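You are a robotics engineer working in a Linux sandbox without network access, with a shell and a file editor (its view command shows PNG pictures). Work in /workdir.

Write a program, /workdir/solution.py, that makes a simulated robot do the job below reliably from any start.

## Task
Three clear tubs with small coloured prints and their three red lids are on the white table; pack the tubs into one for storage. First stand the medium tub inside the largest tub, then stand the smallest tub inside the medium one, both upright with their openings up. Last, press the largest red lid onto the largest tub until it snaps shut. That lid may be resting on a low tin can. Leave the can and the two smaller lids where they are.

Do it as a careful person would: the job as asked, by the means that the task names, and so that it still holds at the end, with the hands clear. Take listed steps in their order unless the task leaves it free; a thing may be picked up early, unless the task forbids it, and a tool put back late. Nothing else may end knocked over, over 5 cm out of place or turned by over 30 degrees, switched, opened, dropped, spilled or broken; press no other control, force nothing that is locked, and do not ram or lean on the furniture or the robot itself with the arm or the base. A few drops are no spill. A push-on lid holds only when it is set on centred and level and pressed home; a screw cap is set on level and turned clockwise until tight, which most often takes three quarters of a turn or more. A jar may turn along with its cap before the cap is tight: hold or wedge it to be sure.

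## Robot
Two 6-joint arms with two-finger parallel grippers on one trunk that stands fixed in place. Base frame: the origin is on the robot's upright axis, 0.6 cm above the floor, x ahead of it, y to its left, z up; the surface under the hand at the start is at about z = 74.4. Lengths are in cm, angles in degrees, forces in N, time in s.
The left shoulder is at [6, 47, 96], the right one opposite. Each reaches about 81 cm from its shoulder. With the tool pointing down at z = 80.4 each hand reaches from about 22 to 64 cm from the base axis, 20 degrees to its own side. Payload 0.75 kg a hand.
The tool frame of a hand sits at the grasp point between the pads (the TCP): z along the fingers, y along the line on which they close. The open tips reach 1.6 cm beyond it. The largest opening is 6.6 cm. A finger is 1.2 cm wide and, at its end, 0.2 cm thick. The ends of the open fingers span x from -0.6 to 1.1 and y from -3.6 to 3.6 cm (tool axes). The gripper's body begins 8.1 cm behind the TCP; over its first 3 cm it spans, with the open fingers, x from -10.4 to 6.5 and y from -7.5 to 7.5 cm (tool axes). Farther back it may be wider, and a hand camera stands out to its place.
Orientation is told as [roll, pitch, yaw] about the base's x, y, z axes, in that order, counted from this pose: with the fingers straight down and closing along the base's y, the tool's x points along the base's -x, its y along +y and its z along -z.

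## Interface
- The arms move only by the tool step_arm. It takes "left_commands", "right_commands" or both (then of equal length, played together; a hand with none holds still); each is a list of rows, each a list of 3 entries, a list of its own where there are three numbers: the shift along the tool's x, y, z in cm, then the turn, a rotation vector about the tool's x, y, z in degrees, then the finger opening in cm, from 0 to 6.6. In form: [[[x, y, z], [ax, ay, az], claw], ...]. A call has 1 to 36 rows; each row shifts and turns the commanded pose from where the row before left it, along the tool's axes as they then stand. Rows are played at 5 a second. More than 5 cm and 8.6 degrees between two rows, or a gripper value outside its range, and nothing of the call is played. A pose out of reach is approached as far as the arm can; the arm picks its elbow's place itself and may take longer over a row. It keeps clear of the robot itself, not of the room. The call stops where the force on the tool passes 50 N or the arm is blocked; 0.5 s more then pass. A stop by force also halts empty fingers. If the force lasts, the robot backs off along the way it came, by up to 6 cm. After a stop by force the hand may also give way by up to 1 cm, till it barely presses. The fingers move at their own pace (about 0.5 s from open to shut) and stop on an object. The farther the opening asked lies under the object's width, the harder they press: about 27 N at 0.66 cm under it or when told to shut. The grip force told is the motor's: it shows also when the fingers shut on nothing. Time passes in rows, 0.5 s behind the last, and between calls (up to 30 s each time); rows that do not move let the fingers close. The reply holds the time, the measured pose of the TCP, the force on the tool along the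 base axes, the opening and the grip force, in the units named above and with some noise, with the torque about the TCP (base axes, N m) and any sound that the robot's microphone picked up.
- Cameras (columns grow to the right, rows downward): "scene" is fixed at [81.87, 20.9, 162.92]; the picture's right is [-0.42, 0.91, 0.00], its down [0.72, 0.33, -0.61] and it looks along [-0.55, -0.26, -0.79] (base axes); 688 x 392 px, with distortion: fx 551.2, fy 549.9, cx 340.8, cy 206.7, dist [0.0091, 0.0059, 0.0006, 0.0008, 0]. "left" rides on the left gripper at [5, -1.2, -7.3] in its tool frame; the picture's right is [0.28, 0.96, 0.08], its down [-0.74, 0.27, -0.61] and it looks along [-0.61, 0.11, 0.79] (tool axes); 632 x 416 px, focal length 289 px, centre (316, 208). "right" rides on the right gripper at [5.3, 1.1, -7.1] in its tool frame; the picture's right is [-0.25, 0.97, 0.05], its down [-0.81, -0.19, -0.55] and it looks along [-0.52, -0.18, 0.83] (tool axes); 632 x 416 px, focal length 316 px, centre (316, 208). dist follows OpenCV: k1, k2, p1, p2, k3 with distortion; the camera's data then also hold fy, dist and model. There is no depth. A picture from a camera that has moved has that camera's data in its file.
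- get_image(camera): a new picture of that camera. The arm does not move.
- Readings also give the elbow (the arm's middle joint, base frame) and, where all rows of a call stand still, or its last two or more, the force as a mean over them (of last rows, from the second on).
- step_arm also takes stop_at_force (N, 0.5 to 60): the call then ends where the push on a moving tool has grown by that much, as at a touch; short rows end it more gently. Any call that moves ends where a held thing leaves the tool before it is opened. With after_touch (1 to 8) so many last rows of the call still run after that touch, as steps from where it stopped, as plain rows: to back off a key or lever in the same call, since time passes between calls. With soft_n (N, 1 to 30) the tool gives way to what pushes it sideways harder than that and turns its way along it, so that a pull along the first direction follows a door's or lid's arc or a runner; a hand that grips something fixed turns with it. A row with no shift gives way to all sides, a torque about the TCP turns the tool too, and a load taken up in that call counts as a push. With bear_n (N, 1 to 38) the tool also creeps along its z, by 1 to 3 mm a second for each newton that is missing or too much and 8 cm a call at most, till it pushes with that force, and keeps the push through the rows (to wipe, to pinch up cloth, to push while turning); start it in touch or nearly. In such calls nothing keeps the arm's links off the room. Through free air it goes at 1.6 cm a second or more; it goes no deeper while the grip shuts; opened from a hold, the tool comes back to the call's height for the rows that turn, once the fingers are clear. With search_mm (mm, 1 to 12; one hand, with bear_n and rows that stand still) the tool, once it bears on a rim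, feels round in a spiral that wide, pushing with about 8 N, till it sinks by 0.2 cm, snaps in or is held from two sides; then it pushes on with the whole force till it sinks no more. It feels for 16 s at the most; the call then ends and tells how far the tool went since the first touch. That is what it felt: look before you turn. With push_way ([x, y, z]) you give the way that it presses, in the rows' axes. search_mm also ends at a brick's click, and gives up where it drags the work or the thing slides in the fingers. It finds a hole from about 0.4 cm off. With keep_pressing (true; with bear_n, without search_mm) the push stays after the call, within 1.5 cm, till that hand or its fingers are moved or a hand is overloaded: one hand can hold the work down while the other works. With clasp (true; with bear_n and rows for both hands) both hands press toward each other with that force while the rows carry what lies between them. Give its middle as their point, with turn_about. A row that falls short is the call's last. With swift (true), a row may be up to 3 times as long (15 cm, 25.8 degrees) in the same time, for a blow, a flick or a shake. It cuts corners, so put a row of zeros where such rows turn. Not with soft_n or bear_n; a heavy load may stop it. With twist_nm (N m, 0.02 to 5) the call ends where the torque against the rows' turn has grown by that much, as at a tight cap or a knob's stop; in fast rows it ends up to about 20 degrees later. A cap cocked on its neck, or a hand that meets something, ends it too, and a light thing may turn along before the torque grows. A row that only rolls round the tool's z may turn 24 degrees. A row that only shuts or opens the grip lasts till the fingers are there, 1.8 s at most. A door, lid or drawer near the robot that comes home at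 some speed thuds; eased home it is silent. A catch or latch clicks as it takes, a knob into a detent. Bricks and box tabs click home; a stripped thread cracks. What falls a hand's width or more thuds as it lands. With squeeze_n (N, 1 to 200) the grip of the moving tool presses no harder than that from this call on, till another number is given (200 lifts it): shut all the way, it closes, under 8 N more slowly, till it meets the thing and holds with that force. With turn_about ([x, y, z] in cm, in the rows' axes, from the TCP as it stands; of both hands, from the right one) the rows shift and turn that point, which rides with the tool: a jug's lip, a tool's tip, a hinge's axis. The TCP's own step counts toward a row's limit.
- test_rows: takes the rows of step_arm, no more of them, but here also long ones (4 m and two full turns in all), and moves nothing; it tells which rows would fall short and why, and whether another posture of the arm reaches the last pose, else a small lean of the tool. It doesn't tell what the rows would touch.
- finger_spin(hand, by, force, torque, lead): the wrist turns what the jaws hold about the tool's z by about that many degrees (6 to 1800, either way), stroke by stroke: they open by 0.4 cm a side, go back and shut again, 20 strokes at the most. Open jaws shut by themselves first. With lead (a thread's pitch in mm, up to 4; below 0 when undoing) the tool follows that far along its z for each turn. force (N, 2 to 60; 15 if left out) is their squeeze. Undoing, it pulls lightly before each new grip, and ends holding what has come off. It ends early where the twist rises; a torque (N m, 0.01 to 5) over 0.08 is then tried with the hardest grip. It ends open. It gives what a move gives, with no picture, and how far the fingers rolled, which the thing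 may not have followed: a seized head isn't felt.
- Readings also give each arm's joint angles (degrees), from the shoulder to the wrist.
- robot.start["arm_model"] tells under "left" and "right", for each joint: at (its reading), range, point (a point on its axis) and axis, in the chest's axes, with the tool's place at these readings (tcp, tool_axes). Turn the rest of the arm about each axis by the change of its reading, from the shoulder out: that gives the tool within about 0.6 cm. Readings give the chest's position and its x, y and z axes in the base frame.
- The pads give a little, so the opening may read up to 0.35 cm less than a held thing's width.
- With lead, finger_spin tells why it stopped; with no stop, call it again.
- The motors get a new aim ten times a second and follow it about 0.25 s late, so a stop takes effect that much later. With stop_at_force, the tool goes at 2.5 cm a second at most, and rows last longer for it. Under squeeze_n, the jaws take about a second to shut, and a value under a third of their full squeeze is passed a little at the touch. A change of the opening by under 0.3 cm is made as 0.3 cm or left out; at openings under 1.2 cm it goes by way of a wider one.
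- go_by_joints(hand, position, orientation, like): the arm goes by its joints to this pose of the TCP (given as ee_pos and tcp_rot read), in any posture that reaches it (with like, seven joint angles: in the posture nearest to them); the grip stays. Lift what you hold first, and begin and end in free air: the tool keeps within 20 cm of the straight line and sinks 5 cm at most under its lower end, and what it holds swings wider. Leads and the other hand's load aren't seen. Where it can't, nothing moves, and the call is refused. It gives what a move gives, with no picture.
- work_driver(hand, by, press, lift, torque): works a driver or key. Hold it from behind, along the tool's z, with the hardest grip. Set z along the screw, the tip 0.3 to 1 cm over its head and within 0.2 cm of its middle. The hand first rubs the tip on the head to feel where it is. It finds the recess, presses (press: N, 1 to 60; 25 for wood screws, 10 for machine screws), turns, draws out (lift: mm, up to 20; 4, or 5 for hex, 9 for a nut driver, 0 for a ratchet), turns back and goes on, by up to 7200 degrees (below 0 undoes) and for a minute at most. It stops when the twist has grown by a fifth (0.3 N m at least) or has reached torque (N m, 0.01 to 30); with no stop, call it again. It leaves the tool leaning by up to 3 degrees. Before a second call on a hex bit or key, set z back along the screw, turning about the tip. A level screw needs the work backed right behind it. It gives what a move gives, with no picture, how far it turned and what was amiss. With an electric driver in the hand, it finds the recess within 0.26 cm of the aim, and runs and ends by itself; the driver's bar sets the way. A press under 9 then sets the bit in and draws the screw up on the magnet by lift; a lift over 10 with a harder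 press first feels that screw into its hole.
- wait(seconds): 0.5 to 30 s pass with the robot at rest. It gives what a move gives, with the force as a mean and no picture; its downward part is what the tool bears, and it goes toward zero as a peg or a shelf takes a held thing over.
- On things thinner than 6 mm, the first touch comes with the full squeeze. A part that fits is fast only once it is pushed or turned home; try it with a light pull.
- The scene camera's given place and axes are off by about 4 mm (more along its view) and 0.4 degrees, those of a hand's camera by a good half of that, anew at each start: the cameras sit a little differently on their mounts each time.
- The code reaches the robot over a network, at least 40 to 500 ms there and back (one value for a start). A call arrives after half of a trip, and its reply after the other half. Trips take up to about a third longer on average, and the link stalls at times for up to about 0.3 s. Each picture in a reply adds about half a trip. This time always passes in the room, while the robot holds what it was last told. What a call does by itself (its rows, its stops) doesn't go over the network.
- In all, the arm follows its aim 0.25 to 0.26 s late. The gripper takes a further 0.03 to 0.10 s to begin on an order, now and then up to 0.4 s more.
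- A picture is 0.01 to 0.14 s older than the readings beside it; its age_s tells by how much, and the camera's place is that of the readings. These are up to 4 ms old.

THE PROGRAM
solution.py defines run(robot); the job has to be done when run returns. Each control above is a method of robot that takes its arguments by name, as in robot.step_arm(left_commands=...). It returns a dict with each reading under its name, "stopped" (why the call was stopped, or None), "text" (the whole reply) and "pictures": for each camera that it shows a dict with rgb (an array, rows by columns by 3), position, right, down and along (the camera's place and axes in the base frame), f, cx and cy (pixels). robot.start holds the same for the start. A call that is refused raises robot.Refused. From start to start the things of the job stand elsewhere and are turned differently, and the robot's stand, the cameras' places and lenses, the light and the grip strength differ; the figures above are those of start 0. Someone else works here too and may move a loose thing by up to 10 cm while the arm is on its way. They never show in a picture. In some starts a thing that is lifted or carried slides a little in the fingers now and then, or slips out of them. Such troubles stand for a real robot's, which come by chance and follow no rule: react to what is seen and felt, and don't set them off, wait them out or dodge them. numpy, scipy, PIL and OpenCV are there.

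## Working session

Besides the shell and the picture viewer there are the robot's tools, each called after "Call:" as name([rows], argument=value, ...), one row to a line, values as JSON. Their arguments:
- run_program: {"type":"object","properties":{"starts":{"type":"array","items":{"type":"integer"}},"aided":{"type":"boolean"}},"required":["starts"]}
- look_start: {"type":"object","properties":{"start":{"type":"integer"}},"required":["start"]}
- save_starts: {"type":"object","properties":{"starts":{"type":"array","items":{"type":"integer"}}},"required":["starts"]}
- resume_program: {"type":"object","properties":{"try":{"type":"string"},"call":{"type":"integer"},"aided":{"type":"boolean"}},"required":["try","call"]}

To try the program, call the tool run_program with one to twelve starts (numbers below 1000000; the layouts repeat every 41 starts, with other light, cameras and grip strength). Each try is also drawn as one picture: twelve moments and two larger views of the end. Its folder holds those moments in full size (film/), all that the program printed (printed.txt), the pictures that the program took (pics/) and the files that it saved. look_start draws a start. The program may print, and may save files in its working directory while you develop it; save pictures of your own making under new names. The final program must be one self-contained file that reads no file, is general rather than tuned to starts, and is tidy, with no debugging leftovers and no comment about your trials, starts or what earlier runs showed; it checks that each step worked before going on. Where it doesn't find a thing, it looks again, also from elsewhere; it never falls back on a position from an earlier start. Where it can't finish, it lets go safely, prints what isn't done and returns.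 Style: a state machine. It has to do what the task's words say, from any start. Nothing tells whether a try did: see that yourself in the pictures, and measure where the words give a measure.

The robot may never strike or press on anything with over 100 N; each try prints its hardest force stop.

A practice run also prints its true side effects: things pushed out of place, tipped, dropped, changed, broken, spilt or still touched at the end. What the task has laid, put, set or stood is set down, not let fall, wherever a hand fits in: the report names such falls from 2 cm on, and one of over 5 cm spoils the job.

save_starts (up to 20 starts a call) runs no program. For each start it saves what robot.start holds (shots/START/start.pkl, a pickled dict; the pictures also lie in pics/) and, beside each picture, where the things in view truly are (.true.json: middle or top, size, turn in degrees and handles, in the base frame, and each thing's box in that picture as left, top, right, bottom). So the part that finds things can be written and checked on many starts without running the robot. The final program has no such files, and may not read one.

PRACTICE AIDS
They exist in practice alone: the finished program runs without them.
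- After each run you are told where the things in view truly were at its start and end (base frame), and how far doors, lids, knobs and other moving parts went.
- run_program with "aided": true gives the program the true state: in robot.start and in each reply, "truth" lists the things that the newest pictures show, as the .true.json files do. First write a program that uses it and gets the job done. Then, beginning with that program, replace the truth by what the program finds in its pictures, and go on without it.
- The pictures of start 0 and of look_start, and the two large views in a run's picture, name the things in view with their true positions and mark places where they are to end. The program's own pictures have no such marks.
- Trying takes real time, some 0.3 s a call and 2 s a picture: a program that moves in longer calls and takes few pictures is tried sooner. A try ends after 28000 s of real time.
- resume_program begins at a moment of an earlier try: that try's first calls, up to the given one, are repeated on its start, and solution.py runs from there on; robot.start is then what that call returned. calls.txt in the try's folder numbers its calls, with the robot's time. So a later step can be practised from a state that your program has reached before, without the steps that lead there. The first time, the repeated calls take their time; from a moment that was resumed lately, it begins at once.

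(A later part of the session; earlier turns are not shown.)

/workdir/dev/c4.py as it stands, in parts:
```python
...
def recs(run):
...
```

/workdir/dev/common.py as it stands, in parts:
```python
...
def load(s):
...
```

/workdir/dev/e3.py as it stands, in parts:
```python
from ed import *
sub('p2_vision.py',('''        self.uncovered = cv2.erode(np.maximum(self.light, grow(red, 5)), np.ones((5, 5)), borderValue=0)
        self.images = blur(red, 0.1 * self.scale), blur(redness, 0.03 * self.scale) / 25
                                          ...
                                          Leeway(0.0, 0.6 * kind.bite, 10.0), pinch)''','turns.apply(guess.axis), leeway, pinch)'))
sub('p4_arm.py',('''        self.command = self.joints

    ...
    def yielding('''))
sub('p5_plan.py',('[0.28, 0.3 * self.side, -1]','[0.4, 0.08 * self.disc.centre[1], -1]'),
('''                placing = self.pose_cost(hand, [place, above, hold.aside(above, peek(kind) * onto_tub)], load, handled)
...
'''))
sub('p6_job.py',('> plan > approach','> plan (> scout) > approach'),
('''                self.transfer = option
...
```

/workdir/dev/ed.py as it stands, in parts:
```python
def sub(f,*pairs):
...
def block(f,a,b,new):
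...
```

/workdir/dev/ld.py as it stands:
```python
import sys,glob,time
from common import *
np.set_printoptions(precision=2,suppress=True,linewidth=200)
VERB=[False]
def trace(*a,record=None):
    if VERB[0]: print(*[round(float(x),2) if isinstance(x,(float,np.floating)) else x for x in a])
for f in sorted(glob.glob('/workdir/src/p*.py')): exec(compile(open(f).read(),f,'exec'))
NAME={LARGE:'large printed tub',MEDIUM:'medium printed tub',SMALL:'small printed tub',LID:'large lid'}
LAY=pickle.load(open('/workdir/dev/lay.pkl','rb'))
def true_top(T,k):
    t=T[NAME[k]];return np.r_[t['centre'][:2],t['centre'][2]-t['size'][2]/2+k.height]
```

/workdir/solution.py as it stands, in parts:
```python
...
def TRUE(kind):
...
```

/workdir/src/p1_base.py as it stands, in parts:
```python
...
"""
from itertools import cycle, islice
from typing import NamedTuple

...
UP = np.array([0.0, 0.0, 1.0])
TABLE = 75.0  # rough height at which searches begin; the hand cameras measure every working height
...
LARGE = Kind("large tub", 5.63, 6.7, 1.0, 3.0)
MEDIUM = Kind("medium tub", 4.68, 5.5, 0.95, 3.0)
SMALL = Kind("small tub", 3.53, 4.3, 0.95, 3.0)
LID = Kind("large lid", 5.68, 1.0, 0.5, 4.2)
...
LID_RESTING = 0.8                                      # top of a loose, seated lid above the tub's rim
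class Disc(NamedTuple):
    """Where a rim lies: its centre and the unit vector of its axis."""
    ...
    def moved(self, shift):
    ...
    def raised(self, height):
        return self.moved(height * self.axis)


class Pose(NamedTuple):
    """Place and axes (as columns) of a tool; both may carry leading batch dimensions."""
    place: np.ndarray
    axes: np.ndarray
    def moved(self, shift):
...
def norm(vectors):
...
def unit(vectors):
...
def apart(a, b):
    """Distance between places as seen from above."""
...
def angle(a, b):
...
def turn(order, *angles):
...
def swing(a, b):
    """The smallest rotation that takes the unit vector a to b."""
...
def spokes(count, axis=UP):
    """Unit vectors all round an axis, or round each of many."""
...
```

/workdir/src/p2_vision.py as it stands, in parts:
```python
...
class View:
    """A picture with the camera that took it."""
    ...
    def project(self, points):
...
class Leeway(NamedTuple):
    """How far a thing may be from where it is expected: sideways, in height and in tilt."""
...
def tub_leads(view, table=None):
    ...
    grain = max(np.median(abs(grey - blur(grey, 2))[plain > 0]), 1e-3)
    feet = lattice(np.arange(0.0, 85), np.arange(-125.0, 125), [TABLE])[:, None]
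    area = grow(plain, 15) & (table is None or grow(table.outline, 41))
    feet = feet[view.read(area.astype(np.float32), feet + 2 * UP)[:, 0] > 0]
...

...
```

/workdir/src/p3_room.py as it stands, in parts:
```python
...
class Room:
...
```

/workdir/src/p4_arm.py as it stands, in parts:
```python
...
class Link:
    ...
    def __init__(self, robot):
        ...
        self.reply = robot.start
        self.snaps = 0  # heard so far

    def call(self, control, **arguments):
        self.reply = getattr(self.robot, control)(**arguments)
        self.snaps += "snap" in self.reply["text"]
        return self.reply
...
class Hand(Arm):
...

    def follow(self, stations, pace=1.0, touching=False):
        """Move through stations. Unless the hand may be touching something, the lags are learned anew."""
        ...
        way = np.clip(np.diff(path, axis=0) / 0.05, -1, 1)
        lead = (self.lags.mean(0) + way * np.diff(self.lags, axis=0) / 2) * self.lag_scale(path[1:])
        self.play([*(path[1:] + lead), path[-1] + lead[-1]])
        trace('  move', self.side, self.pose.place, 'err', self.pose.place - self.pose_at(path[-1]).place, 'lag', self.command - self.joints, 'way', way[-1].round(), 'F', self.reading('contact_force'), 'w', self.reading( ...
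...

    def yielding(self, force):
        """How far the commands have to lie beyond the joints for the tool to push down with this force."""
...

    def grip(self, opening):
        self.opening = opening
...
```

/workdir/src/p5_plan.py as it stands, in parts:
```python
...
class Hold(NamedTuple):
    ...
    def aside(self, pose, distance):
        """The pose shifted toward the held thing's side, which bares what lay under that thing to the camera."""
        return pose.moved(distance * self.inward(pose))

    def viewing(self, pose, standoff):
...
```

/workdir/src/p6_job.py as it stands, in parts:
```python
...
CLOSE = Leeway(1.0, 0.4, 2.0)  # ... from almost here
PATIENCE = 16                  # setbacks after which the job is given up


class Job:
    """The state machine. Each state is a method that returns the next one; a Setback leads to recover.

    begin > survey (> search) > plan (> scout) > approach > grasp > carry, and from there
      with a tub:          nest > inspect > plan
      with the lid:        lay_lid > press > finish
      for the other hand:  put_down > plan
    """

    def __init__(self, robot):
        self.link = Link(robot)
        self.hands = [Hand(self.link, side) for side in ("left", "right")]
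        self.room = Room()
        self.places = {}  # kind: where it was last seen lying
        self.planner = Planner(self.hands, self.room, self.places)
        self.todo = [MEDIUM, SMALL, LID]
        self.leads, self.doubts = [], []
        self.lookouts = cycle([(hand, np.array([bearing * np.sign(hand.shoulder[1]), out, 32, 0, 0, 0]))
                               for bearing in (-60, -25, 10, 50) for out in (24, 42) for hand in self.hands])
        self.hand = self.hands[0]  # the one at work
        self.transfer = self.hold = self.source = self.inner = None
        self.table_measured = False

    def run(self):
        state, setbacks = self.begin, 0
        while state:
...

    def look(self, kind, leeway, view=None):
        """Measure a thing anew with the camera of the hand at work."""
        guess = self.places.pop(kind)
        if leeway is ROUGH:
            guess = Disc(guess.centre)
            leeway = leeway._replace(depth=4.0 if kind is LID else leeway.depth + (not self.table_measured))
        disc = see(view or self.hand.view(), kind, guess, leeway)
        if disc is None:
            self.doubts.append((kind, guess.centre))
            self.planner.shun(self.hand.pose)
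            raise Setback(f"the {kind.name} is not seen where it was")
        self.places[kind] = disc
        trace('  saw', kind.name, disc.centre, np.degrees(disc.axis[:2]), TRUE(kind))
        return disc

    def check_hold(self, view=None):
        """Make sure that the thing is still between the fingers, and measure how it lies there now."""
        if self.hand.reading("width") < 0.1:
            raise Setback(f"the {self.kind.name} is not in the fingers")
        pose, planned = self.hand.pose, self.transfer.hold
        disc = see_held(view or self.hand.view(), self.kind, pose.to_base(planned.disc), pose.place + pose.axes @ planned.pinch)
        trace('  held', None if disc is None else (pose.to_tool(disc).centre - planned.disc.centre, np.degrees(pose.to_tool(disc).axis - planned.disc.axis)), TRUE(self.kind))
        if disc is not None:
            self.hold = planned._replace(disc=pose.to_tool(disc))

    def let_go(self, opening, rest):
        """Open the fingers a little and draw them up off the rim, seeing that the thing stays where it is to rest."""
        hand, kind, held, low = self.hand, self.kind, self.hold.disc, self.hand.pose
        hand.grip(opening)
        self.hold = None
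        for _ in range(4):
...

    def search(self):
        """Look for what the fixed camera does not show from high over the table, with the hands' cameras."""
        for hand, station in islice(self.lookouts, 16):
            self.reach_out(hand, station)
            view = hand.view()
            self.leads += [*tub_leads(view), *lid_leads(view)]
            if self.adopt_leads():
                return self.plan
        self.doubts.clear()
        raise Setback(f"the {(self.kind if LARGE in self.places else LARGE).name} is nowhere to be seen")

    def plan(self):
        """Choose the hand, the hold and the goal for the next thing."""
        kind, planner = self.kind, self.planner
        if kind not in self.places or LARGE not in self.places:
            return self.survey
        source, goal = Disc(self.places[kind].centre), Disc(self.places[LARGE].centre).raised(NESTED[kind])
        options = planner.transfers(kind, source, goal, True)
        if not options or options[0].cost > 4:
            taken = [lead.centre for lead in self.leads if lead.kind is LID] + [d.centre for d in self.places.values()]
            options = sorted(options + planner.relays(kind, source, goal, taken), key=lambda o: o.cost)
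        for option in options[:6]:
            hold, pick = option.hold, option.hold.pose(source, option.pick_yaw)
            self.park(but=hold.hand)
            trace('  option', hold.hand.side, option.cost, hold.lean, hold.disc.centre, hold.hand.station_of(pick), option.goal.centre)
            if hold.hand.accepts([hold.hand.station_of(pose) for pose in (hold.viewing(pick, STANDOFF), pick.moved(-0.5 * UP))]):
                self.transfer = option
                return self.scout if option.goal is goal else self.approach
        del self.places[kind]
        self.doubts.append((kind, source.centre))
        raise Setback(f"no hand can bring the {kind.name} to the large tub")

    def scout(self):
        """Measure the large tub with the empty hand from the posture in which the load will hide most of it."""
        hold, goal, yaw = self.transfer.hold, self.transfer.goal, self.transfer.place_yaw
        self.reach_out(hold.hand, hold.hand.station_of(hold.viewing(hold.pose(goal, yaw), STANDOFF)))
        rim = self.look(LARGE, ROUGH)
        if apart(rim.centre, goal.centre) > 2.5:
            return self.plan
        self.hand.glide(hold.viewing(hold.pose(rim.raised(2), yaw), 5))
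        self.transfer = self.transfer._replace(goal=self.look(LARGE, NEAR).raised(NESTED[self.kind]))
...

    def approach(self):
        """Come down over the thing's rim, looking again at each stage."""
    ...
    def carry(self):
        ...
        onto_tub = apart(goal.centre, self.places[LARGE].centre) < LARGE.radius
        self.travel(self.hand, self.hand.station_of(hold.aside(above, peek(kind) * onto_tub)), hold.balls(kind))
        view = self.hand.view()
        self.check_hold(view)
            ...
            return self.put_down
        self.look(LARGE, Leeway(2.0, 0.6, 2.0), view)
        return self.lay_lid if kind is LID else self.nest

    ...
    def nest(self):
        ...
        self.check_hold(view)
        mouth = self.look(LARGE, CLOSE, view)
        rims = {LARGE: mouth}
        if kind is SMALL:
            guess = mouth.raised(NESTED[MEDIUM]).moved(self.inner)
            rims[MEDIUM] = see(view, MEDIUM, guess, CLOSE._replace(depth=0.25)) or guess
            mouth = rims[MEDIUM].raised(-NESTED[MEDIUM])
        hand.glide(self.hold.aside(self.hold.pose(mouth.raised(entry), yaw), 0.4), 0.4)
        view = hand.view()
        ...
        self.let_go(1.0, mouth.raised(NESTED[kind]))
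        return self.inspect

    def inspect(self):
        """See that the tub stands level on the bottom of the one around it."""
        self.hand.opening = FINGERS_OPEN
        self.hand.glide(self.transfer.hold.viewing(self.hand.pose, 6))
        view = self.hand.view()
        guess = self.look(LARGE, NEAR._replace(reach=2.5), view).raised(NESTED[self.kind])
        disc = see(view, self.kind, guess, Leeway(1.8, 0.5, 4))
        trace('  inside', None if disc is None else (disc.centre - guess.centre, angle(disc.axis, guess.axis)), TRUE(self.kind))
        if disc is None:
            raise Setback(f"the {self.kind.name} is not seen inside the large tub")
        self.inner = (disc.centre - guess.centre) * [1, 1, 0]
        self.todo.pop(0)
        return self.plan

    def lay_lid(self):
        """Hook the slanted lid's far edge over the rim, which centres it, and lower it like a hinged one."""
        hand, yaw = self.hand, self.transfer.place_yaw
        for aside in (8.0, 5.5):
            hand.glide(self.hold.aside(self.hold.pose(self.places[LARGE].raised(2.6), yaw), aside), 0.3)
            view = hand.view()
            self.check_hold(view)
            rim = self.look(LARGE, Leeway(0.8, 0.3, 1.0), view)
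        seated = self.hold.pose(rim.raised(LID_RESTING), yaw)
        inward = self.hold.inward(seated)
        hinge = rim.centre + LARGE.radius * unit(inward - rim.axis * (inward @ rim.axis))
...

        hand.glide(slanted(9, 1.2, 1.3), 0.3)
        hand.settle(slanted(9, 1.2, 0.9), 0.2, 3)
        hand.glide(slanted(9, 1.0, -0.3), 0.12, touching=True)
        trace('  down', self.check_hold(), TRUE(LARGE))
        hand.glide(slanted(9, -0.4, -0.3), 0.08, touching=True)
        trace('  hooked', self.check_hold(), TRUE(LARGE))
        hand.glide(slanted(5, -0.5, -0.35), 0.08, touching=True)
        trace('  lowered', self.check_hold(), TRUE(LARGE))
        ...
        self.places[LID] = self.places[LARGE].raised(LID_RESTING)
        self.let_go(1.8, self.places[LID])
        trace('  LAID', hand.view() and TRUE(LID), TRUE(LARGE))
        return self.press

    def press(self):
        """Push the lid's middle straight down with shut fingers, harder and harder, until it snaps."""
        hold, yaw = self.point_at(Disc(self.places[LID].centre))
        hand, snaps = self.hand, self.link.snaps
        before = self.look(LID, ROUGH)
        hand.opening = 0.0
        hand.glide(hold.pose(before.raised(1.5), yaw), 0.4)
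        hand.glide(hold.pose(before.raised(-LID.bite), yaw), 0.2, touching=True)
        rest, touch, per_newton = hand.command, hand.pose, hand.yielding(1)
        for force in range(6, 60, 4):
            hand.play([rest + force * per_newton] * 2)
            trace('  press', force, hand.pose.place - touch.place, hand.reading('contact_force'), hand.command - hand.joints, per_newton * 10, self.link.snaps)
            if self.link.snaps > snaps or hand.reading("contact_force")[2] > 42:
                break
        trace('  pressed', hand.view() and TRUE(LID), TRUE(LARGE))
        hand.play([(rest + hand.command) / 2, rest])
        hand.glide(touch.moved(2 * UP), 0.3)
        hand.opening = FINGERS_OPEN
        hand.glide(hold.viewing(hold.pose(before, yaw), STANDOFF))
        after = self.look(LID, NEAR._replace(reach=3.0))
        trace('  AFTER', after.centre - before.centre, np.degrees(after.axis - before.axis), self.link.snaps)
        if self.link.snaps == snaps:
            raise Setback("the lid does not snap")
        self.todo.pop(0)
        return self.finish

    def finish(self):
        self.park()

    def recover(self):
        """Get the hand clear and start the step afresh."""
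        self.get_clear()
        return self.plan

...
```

Call:
resume_program(try="019_start2", call=109, aided=true)

```text
start 2: the program ran to its end; ended at 177 s after 31 calls; force stops 0; side effects: tub large/cap is still touched; picture: runs/020_start2/film.png
truly, at the start (base frame, cm): medium printed tub middle [58.2, -21.9, 77.8], turned 113.0 degrees; tub large top [55.3, 1.8, 75.3], turned -117.0 degrees; small printed tub middle [43.0, -11.1, 77.2], turned 163.0 degrees; tub medium top [58.2, -21.9, 75.3], turned 113.0 degrees; large printed tub middle [55.3, 1.8, 78.4], turned -117.0 degrees; large lid middle [53.0, 21.8, 79.0], turned -42.0 degrees; can of tuna middle [53.0, 21.8, 76.9], turned -42.0 degrees
truly, at the end (base frame, cm): medium printed tub middle [55.6, 1.7, 78.1], turned 91.0 degrees; large printed tub middle [55.2, 1.7, 78.4], turned -117.0 degrees; large lid middle [55.2, 1.7, 81.7], turned -22.0 degrees; small lid middle [70.1, 0.8, 75.5], turned -60.0 degrees; can of tuna middle [53.0, 21.8, 76.9], turned -42.0 degrees; washing-up liquid middle [81.1, 11.2, 82.4], turned -140.0 degrees; medium lid middle [72.9, -18.3, 75.5], turned -36.0 degrees
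truly, parts that move: kitchen scale tare button slides from 0 (shut) to 2 (open) mm: -0 at the start, -0 to -0 on the way, -0 at the end; washing-up liquid pump slides from 0 (shut) to 13 (open) mm: -0 at the start, -0 to -0 on the way, -0 at the end
start [0. 0. 0.] [ 1.4 -2.6  5.5] | true [55.0, 2.0] 82.7 tilt 2 | true [55.2, 1.8] 81.7 tilt 0 0
0 [-0.09  0.23 -0.05] [ 18.1 -21.    3.5] | true [55.0, 2.1] 82.7 tilt 2 | true [55.2, 1.8] 81.7 tilt 0 0
60 [-0.25  0.43 -0.05] [ 20.2 -16.7   3.5] | true [55.0, 2.1] 82.7 tilt 2 | true [55.2, 1.8] 81.7 tilt 0 0
120 [-0.19  0.32 -0.1 ] [-16.1  18.5  12.7] | true [55.0, 2.0] 82.7 tilt 2 | true [55.2, 1.8] 81.7 tilt 0 0
180 [ 0.19 -0.2  -0.08] [-16.3  18.8  12. ] | true [55.1, 1.9] 82.7 tilt 2 | true [55.2, 1.7] 81.7 tilt 0 0
240 [ 0.5  -0.33 -0.28] [-15.8  12.4  11.5] | true [55.3, 1.8] 82.4 tilt 4 | true [55.3, 1.7] 81.7 tilt 0 0
300 [ 0.48  0.39 -0.51] [ 18.9 -21.1   1.9] | true [55.3, 1.8] 82.2 tilt 0 | true [55.3, 1.8] 81.7 tilt 0 0
360 [-0.06  0.99 -0.53] [ 20.1 -18.5   0.8] | true [55.2, 1.8] 82.2 tilt 0 | true [55.3, 1.8] 81.7 tilt 0 0
420 [-0.41  1.03 -0.51] [ 20.6 -16.6  -0.3] | true [55.2, 1.8] 82.2 tilt 0 | true [55.2, 1.8] 81.7 tilt 0 0
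480 [-0.29  0.38 -0.58] [-16.3  20.1   9.7] | true [55.2, 1.7] 82.2 tilt 0 | true [55.2, 1.8] 81.7 tilt 0 0
540 [ 0.15 -0.36 -0.58] [-11.3  13.5  11.5] | true [55.3, 1.7] 82.2 tilt 0 | true [55.3, 1.7] 81.7 tilt 0 0
600 [ 0.46 -0.46 -0.56] [-19.8  15.6   9.2] | true [55.3, 1.7] 82.2 tilt 0 | true [55.3, 1.7] 81.7 tilt 0 0
660 [ 0.5   0.3  -0.53] [ 20.1 -21.9   1.5] | true [55.3, 1.7] 82.2 tilt 0 | true [55.3, 1.7] 81.7 tilt 0 0
720 [-0.07  0.99 -0.53] [ 20.9 -19.3   1.4] | true [55.3, 1.8] 82.2 tilt 0 | true [55.3, 1.7] 81.7 tilt 0 0
780 [-0.52  1.02 -0.53] [ 22.  -17.1   2.4] | true [55.2, 1.8] 82.2 tilt 0 | true [55.2, 1.8] 81.7 tilt 0 0
840 [-0.26  0.37 -0.57] [-15.8  19.4   9.6] | true [55.2, 1.7] 82.2 tilt 0 | true [55.2, 1.7] 81.7 tilt 0 0
```

```bash
cd /workdir; grep -n -B12 -A12 "held thing left" runs/019_start7/trace.txt | grep -v "cand\|found" | cut -c1-250; echo; grep -n -B8 -A3 "held thing left" runs/019_start5/trace.txt | grep -v "cand\|found" | cut -c1-250; grep -l "held thing left" runs/*/trace.txt runs/*/printed.txt
```

```text
203-  view 22
206-  saw small tub [ 11.44 -92.56  80.11] [-3.01 -1.32] | true [11.2, -92.6] 80.1 tilt 0
207-  move right [  7.81 -92.01  83.3 ] err [ 0.01 -0.16  0.11] lag [-0.13 -0.38 -0.46  0.04 -0.09 -0.26] way [-1.  1. -1. -1. -1. -1.] F [ 0.6 14.   1.7] w 3.1 j4 102
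208-  view 23
211-  saw small tub [ 11.43 -92.8   80.13] [-3.16 -0.78] | true [11.2, -92.6] 80.1 tilt 0
212-STATE grasp 90.6
213-  move right [  7.88 -91.97  80.81] err [0.09 0.09 0.11] lag [-0.15 -0.18  0.09  0.17 -0.38 -0.11] way [-1.  1.  1.  1. -1. -1.] F [ 1.7 -1.8  4.6] w 3.1 j4 103
214-  grip 0.0 [  7.81 -91.95  80.67] w 0.32 16.0
215:  TEXT stopped in row 8 (right hand): the held thing left the tool; the commanded pose is now the measured one
216:SETBACK grasp the right arm stopped in row 8 (right hand): the held thing left the tool; the commanded pose is now the measured one
217-STATE recover 98.1
218-STATE plan 99.0
219-STATE survey 99.0
220-  route 3 [ 0. 24. 32.  0.  0.  0.]
221-  move right [ 29.9  -46.99 108.12] err [-0.09  0.01  0.1 ] lag [ 0.    0.01 -0.59  0.05 -0.19 -0.18] way [ 0.  1. -1.  0. -1.  0.] F [-8.8  0.4 -6.1] w 0.0 j4 109
222-  view 24
223-  lead small tub [  2.2 -91.   79.3] 1.29 | true [3.4, -91.3] 80.1 tilt 0
224-STATE plan 105.8
225-  option right 0.2 10 [0.58 3.53 0.66] [-97.67  39.98   4.56   0.   -10.   -22.33] [ 47.42 -83.46  80.75]
226-STATE scout 105.8
227-  route 3 [-37.05  47.36  14.33   0.   -10.   -32.95]
228-  move right [ 44.88 -78.86  90.53] err [-0.09 -0.07 -0.13] lag [ 0.13 -0.25 -0.76 -0.06  0.05  0.34] way [ 0.  1. -1. -1. -1.  1.] F [-6.4  5.6  2.2] w 6.59 j4 82
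--
251-  view 28
254-  saw small tub [  3.66 -91.31  80.04] [-3.55 -0.83] | true [3.4, -91.3] 80.1 tilt 0
255-  move right [  0.25 -89.93  83.09] err [ 0.07  0.05 -0.02] lag [-0.12 -0.18 -0.73  0.09 -0.43 -0.06] way [-1.  1. -1.  1. -1. -1.] F [ 2.1 13.1  3.7] w 3.06 j4 106
256-  view 29
259-  saw small tub [  3.59 -91.55  80.13] [-3.13 -0.59] | true [3.4, -91.3] 80.1 tilt 0
260-STATE grasp 125.6
261-  move right [  0.08 -90.32  80.77] err [-0.06 -0.11  0.06] lag [ 0.09 -0.12 -0.07 -0.1  -0.05  0.15] way [ 0.  1.  1. -1. -1.  1.] F [-1.5 -1.9  5.8] w 3.06 j4 106
262-  grip 0.0 [  0.05 -90.33  80.7 ] w 0.32 16.1
263:  TEXT stopped in row 8 (right hand): the held thing left the tool; the commanded pose is now the measured one
264:SETBACK grasp the right arm stopped in row 8 (right hand): the held thing left the tool; the commanded pose is now the measured one
265-STATE recover 132.2
266-STATE plan 133.1
267-STATE survey 133.1
268-  route 3 [ 0. 24. 32.  0.  0.  0.]
269-  move right [ 29.95 -47.04 108.21] err [-0.04 -0.04  0.19] lag [ 0.19  0.09 -0.57 -0.13 -0.45 -0.19] way [ 0.  1. -1.  0. -1.  0.] F [-8.9 -2.  -6.6] w 0.0 j4 109
270-  view 30
271-STATE search 140.2
272-  route 1 [-60.  24.  32.   0.   0.   0.]
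273-  move left [ 18.11  26.24 107.87] err [ 0.12  0.02 -0.15] lag [-0.87 -1.32 -0.23  0.46 -0.26 -0.61] way [-1. -1.  0. -0. -0.  0.] F [ 6.2 -5.2  5.3] w 6.59 j4 109
274-  view 31
275-  lead small tub [ 51.2 -92.4  79.3] 0.97 | true [-2.8, -90.3] 80.1 tilt 0
276-STATE plan 144.8

45-  move right [ 15.53 -71.03  84.64] err [0.07 0.03 0.05] lag [-0.38  0.16 -0.02 -0.25  0.01 -0.3 ] way [-1.  1.  1. -1. -1. -1.] F [ 1.7 -1.2  7.2] w 2.99 j4 138
46-  view 8
49-  saw medium tub [ 15.56 -66.17  81.4 ] [3.53 0.47] | true [16.3, -66.5] 81.3 tilt 0
50-STATE grasp 35.7
51-  move right [ 15.48 -70.8   82.09] err [-0.    0.02 -0.01] lag [-0.46 -0.12  0.22  0.26 -0.43 -0.39] way [-1.  1.  1.  1. -1. -1.] F [ 1.6 -0.7  7.5] w 2.99 j4 139
52-  grip 0.0 [ 15.46 -70.84  82.02] w 0.31 16.9
53:  TEXT stopped in row 6 (right hand): the held thing left the tool; the commanded pose is now the measured one
54:SETBACK grasp the right arm stopped in row 6 (right hand): the held thing left the tool; the commanded pose is now the measured one
55-STATE recover 42.1
56-  grip 1.5 [ 15.25 -72.51  88.76] w 1.5 0.0
57-  move right [ 15.19 -72.6   93.66] err [-0.06 -0.09 -0.1 ] lag [ 0.11 -1.79 -0.84  0.08  0.46 -0.09] way [ 0. -1. -1.  1.  1. -1.] F [ 0.6 -1.9 -9.8] w 1.5 j4 125
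runs/013_start10/trace.txt
runs/014_start0/trace.txt
runs/014_start10/trace.txt
runs/014_start3/trace.txt
runs/019_start5/trace.txt
runs/019_start7/trace.txt
runs/009_start2/printed.txt
runs/013_start10/printed.txt
runs/014_start0/printed.txt
runs/014_start10/printed.txt
runs/014_start3/printed.txt
runs/019_start5/printed.txt
runs/019_start7/printed.txt
```

```bash
cd /workdir/dev; python3 c4.py 0.8 3 019_start5:42,53,54 019_start7:4 019_start2:36,38
```

```text
(no output)
```

View /workdir/dev/t.png

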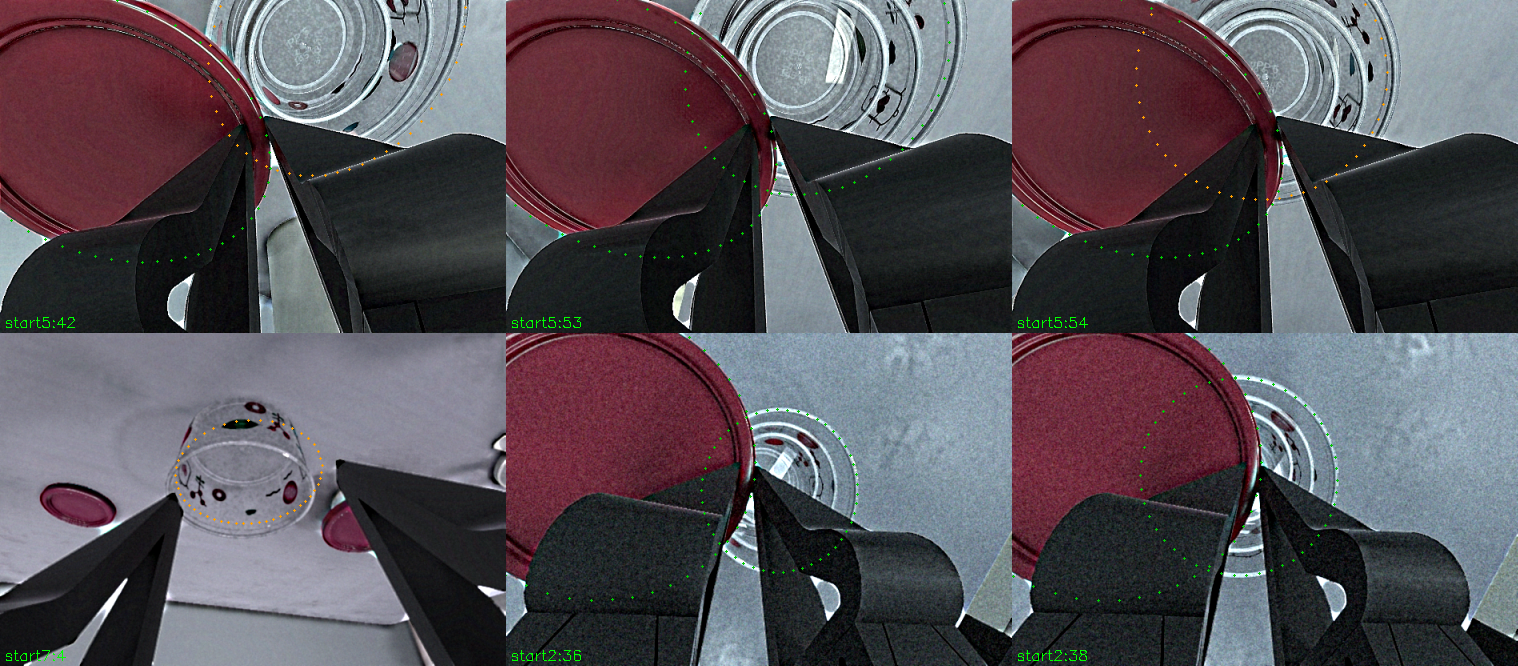

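```bash
cd /workdir/dev; cat > r1.py <<'E'
from c4 import *
X=[];Y=[]
for d in sorted(glob.glob('/workdir/runs/'+sys.argv[1]+'*')):
    run=d.split('/')[-1];R,V=recs(run);prev={}
    for r in R:
        if r[0]=='see' and r[4] and r[6] and r[4][2]!=10.0:
            k=r[2];v=V[r[1]];c,a=r[6]
            if k in prev:
                n0,v0,c0,a0=prev[k]
                if 0<r[1]-n0<=1 and np.trace(v0.axes.T@v.axes)>2.9995 and norm(c-c0)<1.5 and norm(v.eye-v0.eye)>2:
                    D=v.eye-v0.eye;p=D-swing(UP,unit(a+a0))@D
                    X.append(p);Y.append(c-c0)
                    if k=='large tub':print(run,r[1],k,D,'pred',p,'obs',c-c0)
            prev[k]=(r[1],v,c,a)
X=np.array(X);Y=np.array(Y);print(len(X),(X*Y).sum(0)/(X*X).sum(0),Y.std(0),(Y-X).std(0),(Y-.6*X).std(0))
E
python3 r1.py 019; python3 - <<'E'
import pickle,numpy as np
np.set_printoptions(precision=2,suppress=True,linewidth=200)
import sys; sys.path.insert(0,'/workdir/dev')
from ld import *
rows=[]
for s in range(120):
    st=pickle.load(open(f'/workdir/shots/{s}/start.pkl','rb'))
    for side in ('left','right'):
        v=View(st['pictures'][side]);P=Pose(np.array(st[side+'_ee_pos']),turn('xyz',*st[side+'_tcp_rot'])@DOWN)
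        e=(v.eye-P.place)@P.axes
        xs=np.arange(-5,20,.1)
        top=[]
        for y in (-6,0,6):
            pts=P.place+np.c_[xs,0*xs+y,0*xs+3.7]@P.axes.T
            top.append(xs[v.project(pts)[:,1]>0].max())
        rows.append([*e,v.focal[0],*v.middle,*top])
print(np.percentile(rows,[0,5,25,50,75,95,100],axis=0))
E
```

```text
019_start0 5 large tub [ 0.71  3.35 -2.02] pred [-0.01 -0.02 -0.05] obs [ 0.05  0.06 -0.09]
019_start0 11 large tub [-0.81  3.55 -1.2 ] pred [-0.02 -0.01 -0.03] obs [ 0.01  0.04 -0.01]
019_start0 18 large tub [-6.46  2.46  0.05] pred [0.   0.   0.07] obs [-0.08  0.15  0.01]
019_start0 24 large tub [ 1.59  2.67 -0.81] pred [-0.01 -0.01 -0.04] obs [ 0.04 -0.02 -0.03]
019_start0 43 large tub [ 1.26  3.3  -3.35] pred [-0.02 -0.03 -0.04] obs [ 0.04 -0.03 -0.11]
019_start0 50 large tub [-1.27  2.12 -0.11] pred [-0.   -0.   -0.02] obs [-0.05  0.03 -0.  ]
019_start10 5 large tub [ 3.62  0.35 -2.04] pred [0.   0.01 0.01] obs [ 0.02 -0.09  0.01]
019_start10 12 large tub [ 4.48 -5.35 -0.09] pred [0. 0. 0.] obs [-0.08 -0.17  0.11]
019_start10 18 large tub [ 3.12  0.72 -0.71] pred [0. 0. 0.] obs [ 0.04 -0.09  0.03]
019_start10 38 large tub [1.93 1.76 0.01] pred [ 0.   -0.   -0.01] obs [0.07 0.16 0.04]
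019_start12 31 large tub [-4.43 -4.09 -0.25] pred [-0.02 -0.01  0.27] obs [0.48 0.85 0.09]
019_start2 12 large tub [-5.7   3.72 -0.01] pred [-0.    0.01 -0.29] obs [-0.01  0.14 -0.29]
019_start2 37 large tub [-1.02 -0.07 -2.08] pred [-0.05  0.01  0.02] obs [-0.14  0.01  0.  ]
019_start2 38 large tub [-2.31 -1.21  0.2 ] pred [ 0.   -0.    0.05] obs [-0.02 -0.05  0.1 ]
019_start3 12 large tub [-6.48 -1.14  0.19] pred [0.   0.   0.04] obs [-0.14  0.27  0.11]
019_start3 25 large tub [ 0.67  5.14 -0.04] pred [ 0.    0.   -0.12] obs [ 0.21  0.07 -0.1 ]
019_start3 38 large tub [ 1.72  1.96 -0.  ] pred [ 0.    0.   -0.09] obs [ 0.09 -0.02 -0.06]
019_start5 18 large tub [-2.41 -6.29 -0.04] pred [-0.   -0.01 -0.39] obs [-0.42  0.07 -0.3 ]
019_start5 66 large tub [-1.44  1.96  0.16] pred [-0.   -0.    0.04] obs [-0.02  0.23 -0.03]
019_start8 17 large tub [-5.04  4.48 -0.12] pred [ 0.    0.   -0.15] obs [-0.   -0.27 -0.17]
019_start8 43 large tub [-2.47 -1.31  0.11] pred [ 0.   -0.    0.09] obs [ 0.09 -0.45 -0.03]
68 [1.03 0.82 0.79] [0.18 0.21 0.12] [0.15 0.18 0.08] [0.16 0.18 0.08]
[[  4.23  -1.95  -7.64 254.5  316.   208.     1.6    3.     1.5 ]
 [  4.45  -1.71  -7.58 256.89 316.   208.     2.59   3.9    2.5 ]
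 [  4.77  -1.2   -7.43 270.38 316.   208.     3.4    4.6    3.5 ]
 [  5.     0.09  -7.25 289.4  316.   208.     5.15   5.1    4.9 ]
 [  5.23   1.27  -7.1  306.18 316.   208.     6.6    5.6    6.8 ]
 [  5.5    1.78  -6.97 319.41 316.   208.     7.7    6.3    7.8 ]
 [  5.67   2.    -6.87 323.3  316.   208.     8.7    7.2    8.7 ]]
```

```bash
cd /workdir/dev; cat b3.py; cat common.py; cat b6.py
```

```text
from ld import *
OUT={};t0=time.time()
for s in range(120):
    d,T=load(s);v=View(d['pictures']['scene']);T=LAY[s%41]
    L=list(tub_leads(v))+list(lid_leads(v));OUT[s]=[(l.score,l.kind.name,l.centre) for l in L]
    for k in NAME:
        if NAME[k] not in T: print(s,'no truth',k.name,[(round(l.score,2),l.centre) for l in L if l.kind is k]);continue
        c=true_top(T,k);a=max([l.score for l in L if l.kind is k and apart(l.centre,c)<5],default=-9);b=max([l.score for l in L if l.kind is k and apart(l.centre,c)>=5],default=-9)
        if a<.85 or b>a-.1: print(s,k.name,'true %.2f false %.2f'%(a,b))
print(time.time()-t0);pickle.dump(OUT,open('leads.pkl','wb'))
import pickle, json, glob, os, numpy as np, cv2
def load(s):
    d=pickle.load(open(f'/workdir/shots/{s}/start.pkl','rb'))
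    T={}
    for c in ['scene','left','right']:
        for t in json.load(open(f'/workdir/shots/{s}/pics/000_{c}.true.json'))['things']:
            T.setdefault(t['name'],t)
    return d,T
def save(p,rgb): cv2.imwrite(p,np.ascontiguousarray(rgb[...,::-1]) if rgb.ndim==3 else rgb)
def grid(ims,n):
    h=max(i.shape[0] for i in ims); w=max(i.shape[1] for i in ims)
    r=(len(ims)+n-1)//n
    G=np.zeros((r*h,n*w,3),np.uint8)
    for k,i in enumerate(ims):
        if i.ndim==2: i=np.dstack([i]*3)
        G[k//n*h:k//n*h+i.shape[0],k%n*w:k%n*w+i.shape[1]]=i
    return G
from ld import *
SH={'left':np.array([6,47,96.]),'right':np.array([6,-47,96.])}
def true_clear(T,points,radii):
    best=(99,'')
    for n,t in T.items():
        if t['size'][2]<8: continue
        c=np.array(t['centre']);h=np.array(t['size'])/2;q=(points-c)@turn('zy',t['yaw'],0)
        if 'box' in n: d=norm(np.maximum(abs(q)-h,0))
        elif 'funnel' in n: d=np.min([np.hypot(np.maximum(norm(q[...,:2])-r,0),np.maximum(q[...,2]+h[2]-z,0)) for r,z in ((6.7,1),(4,4),(1,12.5))],0)
        elif 'liquid' in n: d=np.hypot(np.maximum(norm(q[...,:2])-6,0),np.maximum(q[...,2]+h[2]-19,0))
        else: d=np.hypot(np.maximum(norm(q[...,:2])-h[0],0),np.maximum(q[...,2]-h[2],0))
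        best=min(best,((d-radii).min(),n.split()[-1]))
    return best
if __name__=='__main__':
  ims=[];LE=pickle.load(open('leads.pkl','rb'))
  for s in eval(sys.argv[1]):
    d,_=load(s);T=LAY[s%41];v=View(d['pictures']['scene']);t0=time.time();g=find_ground(v);room=Room()
    if g is None: print(s,'no ground')
    else: room.carve(v,g)
    im=np.clip(v.rgb*190./np.percentile(v.rgb,90),0,255)
    if g: im[g.low&g.outline]*=[.7,1,.7];im[~g.low&~g.dark]*=[1,.6,1]
    ims.append(cv2.resize(im.astype(np.uint8),None,fx=.5,fy=.5,interpolation=cv2.INTER_AREA))
    hands=[Arm(SH[h]) for h in SH]
    for h,n in zip(hands,SH): h.side=n
    places={k:Disc(true_top(T,k) if NAME[k] in T else max((l for l in LE[s] if l[1]==k.name),key=lambda l:l[0])[2]+UP) for k in NAME}
    room.measure(places);pl=Planner(hands,room,places);out=[];taken=[l[2] for l in LE[s] if l[1]=='large lid']+[p.centre for p in places.values()]
    for k,dz in ((MEDIUM,-.9),(SMALL,-1.8),(LID,.8)):
        goal=places[LARGE].raised(dz)
        for leg in range(2):
            o=pl.transfers(k,places[k],goal,True)
            if not o or o[0].cost>4: o=sorted(o+pl.relays(k,places[k],goal,taken),key=lambda o:o.cost)
            if not o: out.append(k.name+' NONE');break
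            o=o[0];H=o.hold.hand;src=places.pop(k);a=o.hold.pose(src,o.pick_yaw);b=o.hold.pose(o.goal,o.place_yaw);a2=a.moved(pl.lift(k,src));b2=b.moved(pl.hover(k,o.goal));b3=o.hold.aside(b2,peek(k)*(o.goal is goal))
            st=H.station_of;rt=pl.route(H,st(a2),st(b3),o.hold.balls(k));park=np.array([0,24,32,0,0,0.])
            p1=sweep([park,*pl.route(H,park,st(a.backed(11))),st(a)]);p2=sweep([st(a),st(a2),*rt,st(b2),st(b)])
            c=min(true_clear(T,*H.balls_at(H.joints_at(p1),SPREAD)),true_clear(T,*H.balls_at(H.joints_at(p2),o.hold.balls(k))))
            out.append(f"{k.name[0] if k is not LID else 'L'} {H.side[0]} c{o.cost:.1f} l{o.hold.lean:.0f} y{st(a)[5]:.0f}/{st(b)[5]:.0f} m{joint_margin(H.joints_at(np.r_[p1,p2])).min():.0f}"+(f" rt{len(rt)}" if len(rt)>1 else '')+(f" !{c[1]} {c[0]:.1f}" if c[0]<4 else ''))
            if o.goal is goal: break
            places[k]=o.goal
    p=pl.pointings(places[LARGE],8)
    print(s,' | '.join(out),'| P',(p[0][0].hand.side[0],p[0][0].lean) if p else None,'%.1fs'%(time.time()-t0))
  save('t.png',grid(ims[:30],5))
```

```bash
cd /workdir/dev; cp -r ../src src_v2; cat > e1.py <<'E'
from ed import *
sub('p1_base.py',('''        return self.moved(height * self.axis)
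''','''        return self.moved(height * self.axis)

    def after(self, shift):
        """Where a level rim will appear once the hand has moved: most of its seeming tilt is that of the hand."""
        return self.moved(0.8 * (shift - swing(UP, self.axis) @ shift))
'''))
sub('p2_vision.py',('''np.arange(0.0, 85), np.arange(-125.0, 125), [TABLE])[:, None]
''','''np.arange(-25.0, 90), np.arange(-130.0, 130), [TABLE])
    feet = feet[apart(feet, view.eye) < 1.7 * (view.eye[2] - TABLE), None]
'''))
sub('p4_arm.py',('self.snaps = 0  # heard so far','self.snapped = False  # whether a snap has been heard'),('self.snaps += "snap"','self.snapped |= "snap"'),
('''    def yielding(''','''    def rub(self, force):
        """Go round a widening spiral and back to its middle, pushing down lightly."""
        middle, load = self.pose, self.yielding(force)
        ways = np.tile(spokes(8), (3, 1)) * np.interp(range(24), (0, 12, 20, 23), (0.4, 1.0, 1.0, 0))[:, None]
        self.follow([self.station_of(middle.moved(way)) for way in ways], 0.15, touching=True, load=load)

    def yielding('''),
('def follow(self, stations, pace=1.0, touching=False):','def follow(self, stations, pace=1.0, touching=False, load=0.0):'),
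('* self.lag_scale(path[1:])\n','* self.lag_scale(path[1:]) + load\n'))
sub('p5_plan.py',('''        return pose.moved(distance * self.inward(pose))
''','''        into_view = max(0.3 + self.lean / 120, 0) * unit(pose.axes[..., 0] * [1, 1, 0])
        return pose.moved(distance * (self.inward(pose) + into_view))
'''))
E
python3 e1.py; cat > b7.py <<'E'
from c4 import *
# leads in hand views at the starts
A=[];B=[]
for s in range(0,120,2):
    d,_=load(s);T=LAY[s%41]
    for side in('left','right'):
        v=View(d['pictures'][side]);L=list(tub_leads(v))+list(lid_leads(v))
        for k in NAME:
            if NAME[k] not in T: continue
            c=true_top(T,k);p=v.project(c[None])[0];vis=40<p[0]<590 and 30<p[1]<200 and apart(c,v.eye)<50
            a=max([l.score for l in L if l.kind is k and apart(l.centre,c)<5],default=-9);b=max([l.score for l in L if l.kind is k and all(apart(l.centre,true_top(T,o))>=o.radius+2 for o in NAME if NAME[o] in T)],default=-9)
            if vis:A.append((k is LID,a))
            B.append((k is LID,b))
A=np.array(A);B=np.array(B)
for lid in(0,1):
    print(lid,(A[:,0]==lid).sum(),np.percentile(A[A[:,0]==lid,1],[5,10,25,50,75,95]),np.percentile(B[B[:,0]==lid,1],[50,75,90,95,99,100]))
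E
time python3 b7.py
```

```text
0 119 [-9.   -9.    0.57  0.85  1.03  1.52] [0.5  0.55 0.61 0.65 0.7  0.75]
1 31 [0.84 1.13 1.27 1.35 1.43 1.48] [-0.37  0.15  0.37  0.65  1.26  1.46]
real	1m2.516s
user	1m3.483s
sys	0m3.729s
```

```bash
cd /workdir/dev; cat > e2.py <<'E'
from ed import *
J='p6_job.py'
block(J,'class Job:','    def run(self):','''class Job:
    """The state machine. Each state is a method that returns the next one; a Setback leads to recover > plan.

    begin > survey (> search) > plan (> scout) > approach > grasp > carry, and from there
      with a tub:          nest (> peer) > inspect > plan
      with the lid:        lay_lid > press > finish
      for the other hand:  put_down > plan
    """

    def __init__(self, robot):
        self.link = Link(robot)
        self.hands = [Hand(self.link, side) for side in ("left", "right")]
        self.room = Room()
        self.places = {}  # kind: where it was last seen lying
        self.nested = {}  # kind: how far off centre it stands in the large tub
        self.planner = Planner(self.hands, self.room, self.places)
        self.todo = [MEDIUM, SMALL, LID]
        self.leads, self.doubts = [], []
        self.hand = self.hands[0]          # the one at work
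        self.mishap = self.hand.pose.place  # where that hand was when something last went wrong
        self.transfer = self.hold = self.source = None
        self.table_measured = self.may_be_inside = False
        self.presses = []  # the ways of pressing that are still to be tried on the laid lid

''')
sub(J,('''PATIENCE = 16 ''','''PRESSES = (0, 5, 9)            # the force with which the lid is rubbed about before each try to snap it
PATIENCE = 16 '''))
block(J,'    def look(self, kind','    def check_hold','''    def look(self, kind, leeway, view=None):
        """Measure a thing anew with the camera of the hand at work; the tubs inside the large one stand in for it."""
        view, guess = view or self.hand.view(), self.places.pop(kind)
        if leeway is ROUGH:
            guess = Disc(guess.centre)
            leeway = leeway._replace(depth=4.5 if kind is LID else leeway.depth + (not self.table_measured))
        disc = see(view, kind, guess, leeway)
        for inner, offset in self.nested.items():
            if kind is LARGE and disc is None:
                rim = see(view, inner, guess.raised(NESTED[inner]).moved(offset), leeway)
                disc = rim and rim.raised(-NESTED[inner]).moved(-offset)
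                trace('  INNER', inner.name, disc is not None)
        if disc is None:
            self.doubts.append((kind, guess.centre))
            self.planner.shun(self.hand.pose)
            raise Setback(f"the {kind.name} is not seen where it was")
        self.places[kind] = disc
        trace('  saw', kind.name, disc.centre, np.degrees(disc.axis[:2]), TRUE(kind))
        return disc

    def stands_inside(self, kind, view):
        """Whether a tub stands level and at its full depth in the large one, as just measured in the same view."""
        middle = self.places[LARGE].raised(NESTED[kind])
        disc = see(view, kind, middle, Leeway(LARGE.radius - kind.radius, 0.5, 4.0))
        trace('  inside', kind.name, None if disc is None else (disc.centre - middle.centre, angle(disc.axis, middle.axis)), TRUE(kind))
        if disc:
            self.nested[kind] = (disc.centre - middle.centre) * [1, 1, 0]
        return disc is not None

''')
block(J,'    def search(self):','    def approach(self):','''    def search(self):
        """Look for what the fixed camera does not show from high over the table, with the hands' cameras."""
        def remoteness(lookout):
            hand, station = lookout
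            pose = hand.pose_at(hand.joints_at(station))
            return apart(pose.place - 15 * pose.axes[:, 0], self.mishap)

        lookouts = [(hand, np.array([bearing * np.sign(hand.shoulder[1]), out, 32, 0, 0, 0]))
                    for hand in self.hands for bearing in (-60, -25, 10, 45, 80, 115) for out in (24, 42)]
        for hand, station in sorted(lookouts, key=remoteness):
            self.reach_out(hand, station)
            view = hand.view()
            self.leads += [*tub_leads(view), *lid_leads(view)]
            if self.adopt_leads():
                return self.plan
        self.doubts.clear()
        self.may_be_inside = self.kind is not LID
        raise Setback(f"the {(self.kind if LARGE in self.places else LARGE).name} is nowhere to be seen")

    def plan(self):
        """Choose the hand, the hold and the goal for the next thing."""
        kind, planner = self.kind, self.planner
        if kind not in self.places or LARGE not in self.places:
            return self.peer if self.may_be_inside and LARGE in self.places else self.survey
        if self.presses:
            return self.press
        source, goal = Disc(self.places[kind].centre), Disc(self.places[LARGE].centre).raised(NESTED[kind])
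        options = planner.transfers(kind, source, goal, True)
        if not options or options[0].cost > 4:
            taken = [lead.centre for lead in self.leads if lead.kind is LID] + [d.centre for d in self.places.values()]
            options = sorted(options + planner.relays(kind, source, goal, taken), key=lambda o: o.cost)
        for option in options[:6]:
            hold, pick = option.hold, option.hold.pose(source, option.pick_yaw)
            self.park(but=hold.hand)
            trace('  option', hold.hand.side, option.cost, hold.lean, hold.disc.centre, hold.hand.station_of(pick), option.goal.centre)
            if hold.hand.accepts([hold.hand.station_of(pose) for pose in (hold.viewing(pick, STANDOFF), pick.moved(-0.5 * UP))]):
                self.transfer = option
                return self.scout if option.goal is goal and LARGE not in planner.around(source) else self.approach
        del self.places[kind]
        self.doubts.append((kind, source.centre))
        raise Setback(f"no hand can bring the {kind.name} to the large tub")

    def scout(self):
        """Measure the large tub with the empty hand from the posture in which the load will hide most of it."""
        hold, goal, yaw = self.transfer.hold, self.transfer.goal, self.transfer.place_yaw
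        self.reach_out(hold.hand, hold.hand.station_of(hold.viewing(hold.pose(goal, yaw), STANDOFF)))
        rim = self.look(LARGE, ROUGH)
        if apart(rim.centre, goal.centre) > 2.5:
            return self.plan
        self.hand.glide(hold.viewing(hold.pose(rim.raised(2), yaw), 5))
        view = self.hand.view()
        self.transfer = self.transfer._replace(goal=self.look(LARGE, NEAR, view).raised(NESTED[self.kind]))
        for kind in self.nested:
            self.stands_inside(kind, view)
        return self.approach

''')
sub(J,('''        self.travel(self.hand, self.hand.station_of(hold.aside(above, peek(kind) * onto_tub)), hold.balls(kind))
''','''        self.may_be_inside = onto_tub and kind is not LID
        self.travel(self.hand, self.hand.station_of(hold.aside(above, peek(kind) * onto_tub)), hold.balls(kind))
'''),
('''        self.look(LARGE, Leeway(2.0, 0.6, 2.0), view)
''','''        self.look(LARGE, Leeway(2.5, 0.8, 3.0), view)
'''),
('''        mouth = self.look(LARGE, CLOSE, view)
        rims = {LARGE: mouth}
        if kind is SMALL:
            guess = mouth.raised(NESTED[MEDIUM]).moved(self.inner)
            rims[MEDIUM] = see(view, MEDIUM, guess, CLOSE._replace(depth=0.25)) or guess
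            mouth = rims[MEDIUM].raised(-NESTED[MEDIUM])
''','''        mouth = self.look(LARGE, CLOSE, view)
        mouth = mouth.after(self.hold.pose(mouth, yaw).place - hand.pose.place)
        rims = {LARGE: mouth}
        if kind is SMALL:
            mouth = mouth.moved(self.nested[MEDIUM])
            rims[MEDIUM] = mouth.raised(NESTED[MEDIUM])
'''))
block(J,'        return self.inspect\n','    def lay_lid','''        hand.opening = FINGERS_OPEN
        hand.glide(self.transfer.hold.viewing(hand.pose, 6))
        return self.inspect

    def peer(self):
        """Bring a camera over the large tub, in which a tub that is lost from sight may have ended."""
        self.may_be_inside = False
        self.point_at(Disc(self.places[LARGE].centre))
        return self.inspect

    def inspect(self):
        """See that the tub stands level on the bottom of the one around it."""
        view = self.hand.view()
        self.look(LARGE, NEAR._replace(reach=2.5) if self.may_be_inside else ROUGH, view)
        if not self.stands_inside(self.kind, view):
            self.planner.shun(self.hand.pose)
            raise Setback(f"the {self.kind.name} is not seen inside the large tub")
        self.may_be_inside = False
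        self.todo.pop(0)
        return self.plan

''')
sub(J,('''        seated = self.hold.pose(rim.raised(LID_RESTING), yaw)
''','''        rim = rim.after(self.hold.pose(rim.raised(LID_RESTING), yaw).place - hand.pose.place)
        seated = self.hold.pose(rim.raised(LID_RESTING), yaw)
'''),
('''        hand.glide(slanted(9, 1.2, 1.3), 0.3)
''','''        self.link.snapped = False
        hand.glide(slanted(9, 1.2, 1.3), 0.3)
'''),
('slanted(9, -0.4, -0.3)','slanted(9, -0.55, -0.3)'),('slanted(5, -0.5, -0.35)','slanted(5, -0.7, -0.35)'),
('''        self.let_go(1.8, self.places[LID])
''','''        self.presses = list(PRESSES)
        self.let_go(1.8, self.places[LID])
'''))
block(J,'    def press(self):','    def finish','''    def press(self):
        """Push the lid's middle down with shut fingers until it snaps; rubbing it about lets it find the rim."""
        hold, yaw = self.point_at(Disc(self.places[LID].centre))
        hand, lid = self.hand, self.look(LID, ROUGH)
        if lid.centre[2] < self.planner.table + LARGE.height - 1.5:
            self.presses.clear()
            raise Setback("the lid is not on the tub")
        self.places[LARGE] = lid.raised(-LID_RESTING)
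        rubbing = self.presses.pop(0)
        hand.glide(hold.viewing(hold.pose(lid.raised(2), yaw), 4))
        lid = self.look(LID, NEAR)
        hand.opening = 0.0
        hand.glide(hold.pose(lid.raised(1.5), yaw), 0.4)
        hand.glide(hold.pose(lid.raised(-LID.bite), yaw), 0.2, touching=True)
        if rubbing:
            hand.rub(rubbing)
            trace('  NUDGED', hand.view() and TRUE(LID), TRUE(LARGE))
        hand.push_home()
        hand.opening = FINGERS_OPEN
        hand.glide(hold.viewing(hold.pose(lid.raised(2), yaw), 4))
        after = self.look(LID, NEAR._replace(reach=3.0))
        trace('  AFTER', after.centre - lid.centre, np.degrees(after.axis - lid.axis), TRUE(LID), TRUE(LARGE), int(self.link.snapped))
        if not self.link.snapped:
            raise Setback("the lid does not snap")
        self.todo.pop(0)
        return self.finish

''')
sub(J,('''        """Get the hand clear and start the step afresh."""
''','''        """Get the hand clear and start the step afresh."""
        self.mishap = self.hand.pose.place
'''))
sub('p1_base.py',('from itertools import cycle, islice\n',''))
sub('p4_arm.py',('''    def grip(self''','''    def push_home(self):
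        """Push down harder and harder until something snaps, gives way or the force is at its limit; then lift off."""
        rest, touch, per_newton = self.command, self.pose, self.yielding(1)
        try:
            for force in (6, 10, 14, 18, 22, 26, 32, 40):
                self.play([rest + force * per_newton] * 2)
                trace('  press', force, self.pose.place - touch.place, self.reading('contact_force'), self.link.snapped)
                if self.link.snapped or self.pose.place[2] < touch.place[2] - 2:
                    break
        except Setback:
            self.anchor()
        else:
            self.play([(rest + self.command) / 2, rest])
        self.glide(touch.moved(2 * UP), 0.3)

    def grip(self'''))
E
python3 e2.py; cd ..; sh dev/mk.sh 'PATIENCE=6'; grep -h AFTER runs/019*/trace.txt
```

```text
  AFTER [-0.04 -0.06 -0.35] [0.09 0.12 0.  ] 1
  AFTER [-0.08  0.21 -0.43] [-1.91  0.51  0.08] 1
  AFTER [-0.08  0.02 -0.44] [-0.96 -1.01 -0.04] 1
  AFTER [ 0.06  0.13 -0.45] [1.94 1.37 0.12] 1
  AFTER [-0.16  0.08 -0.35] [ 0.12  0.01 -0.  ] 1
  AFTER [-0.16  0.09 -0.5 ] [-1.51 -3.13  0.05] 1
```

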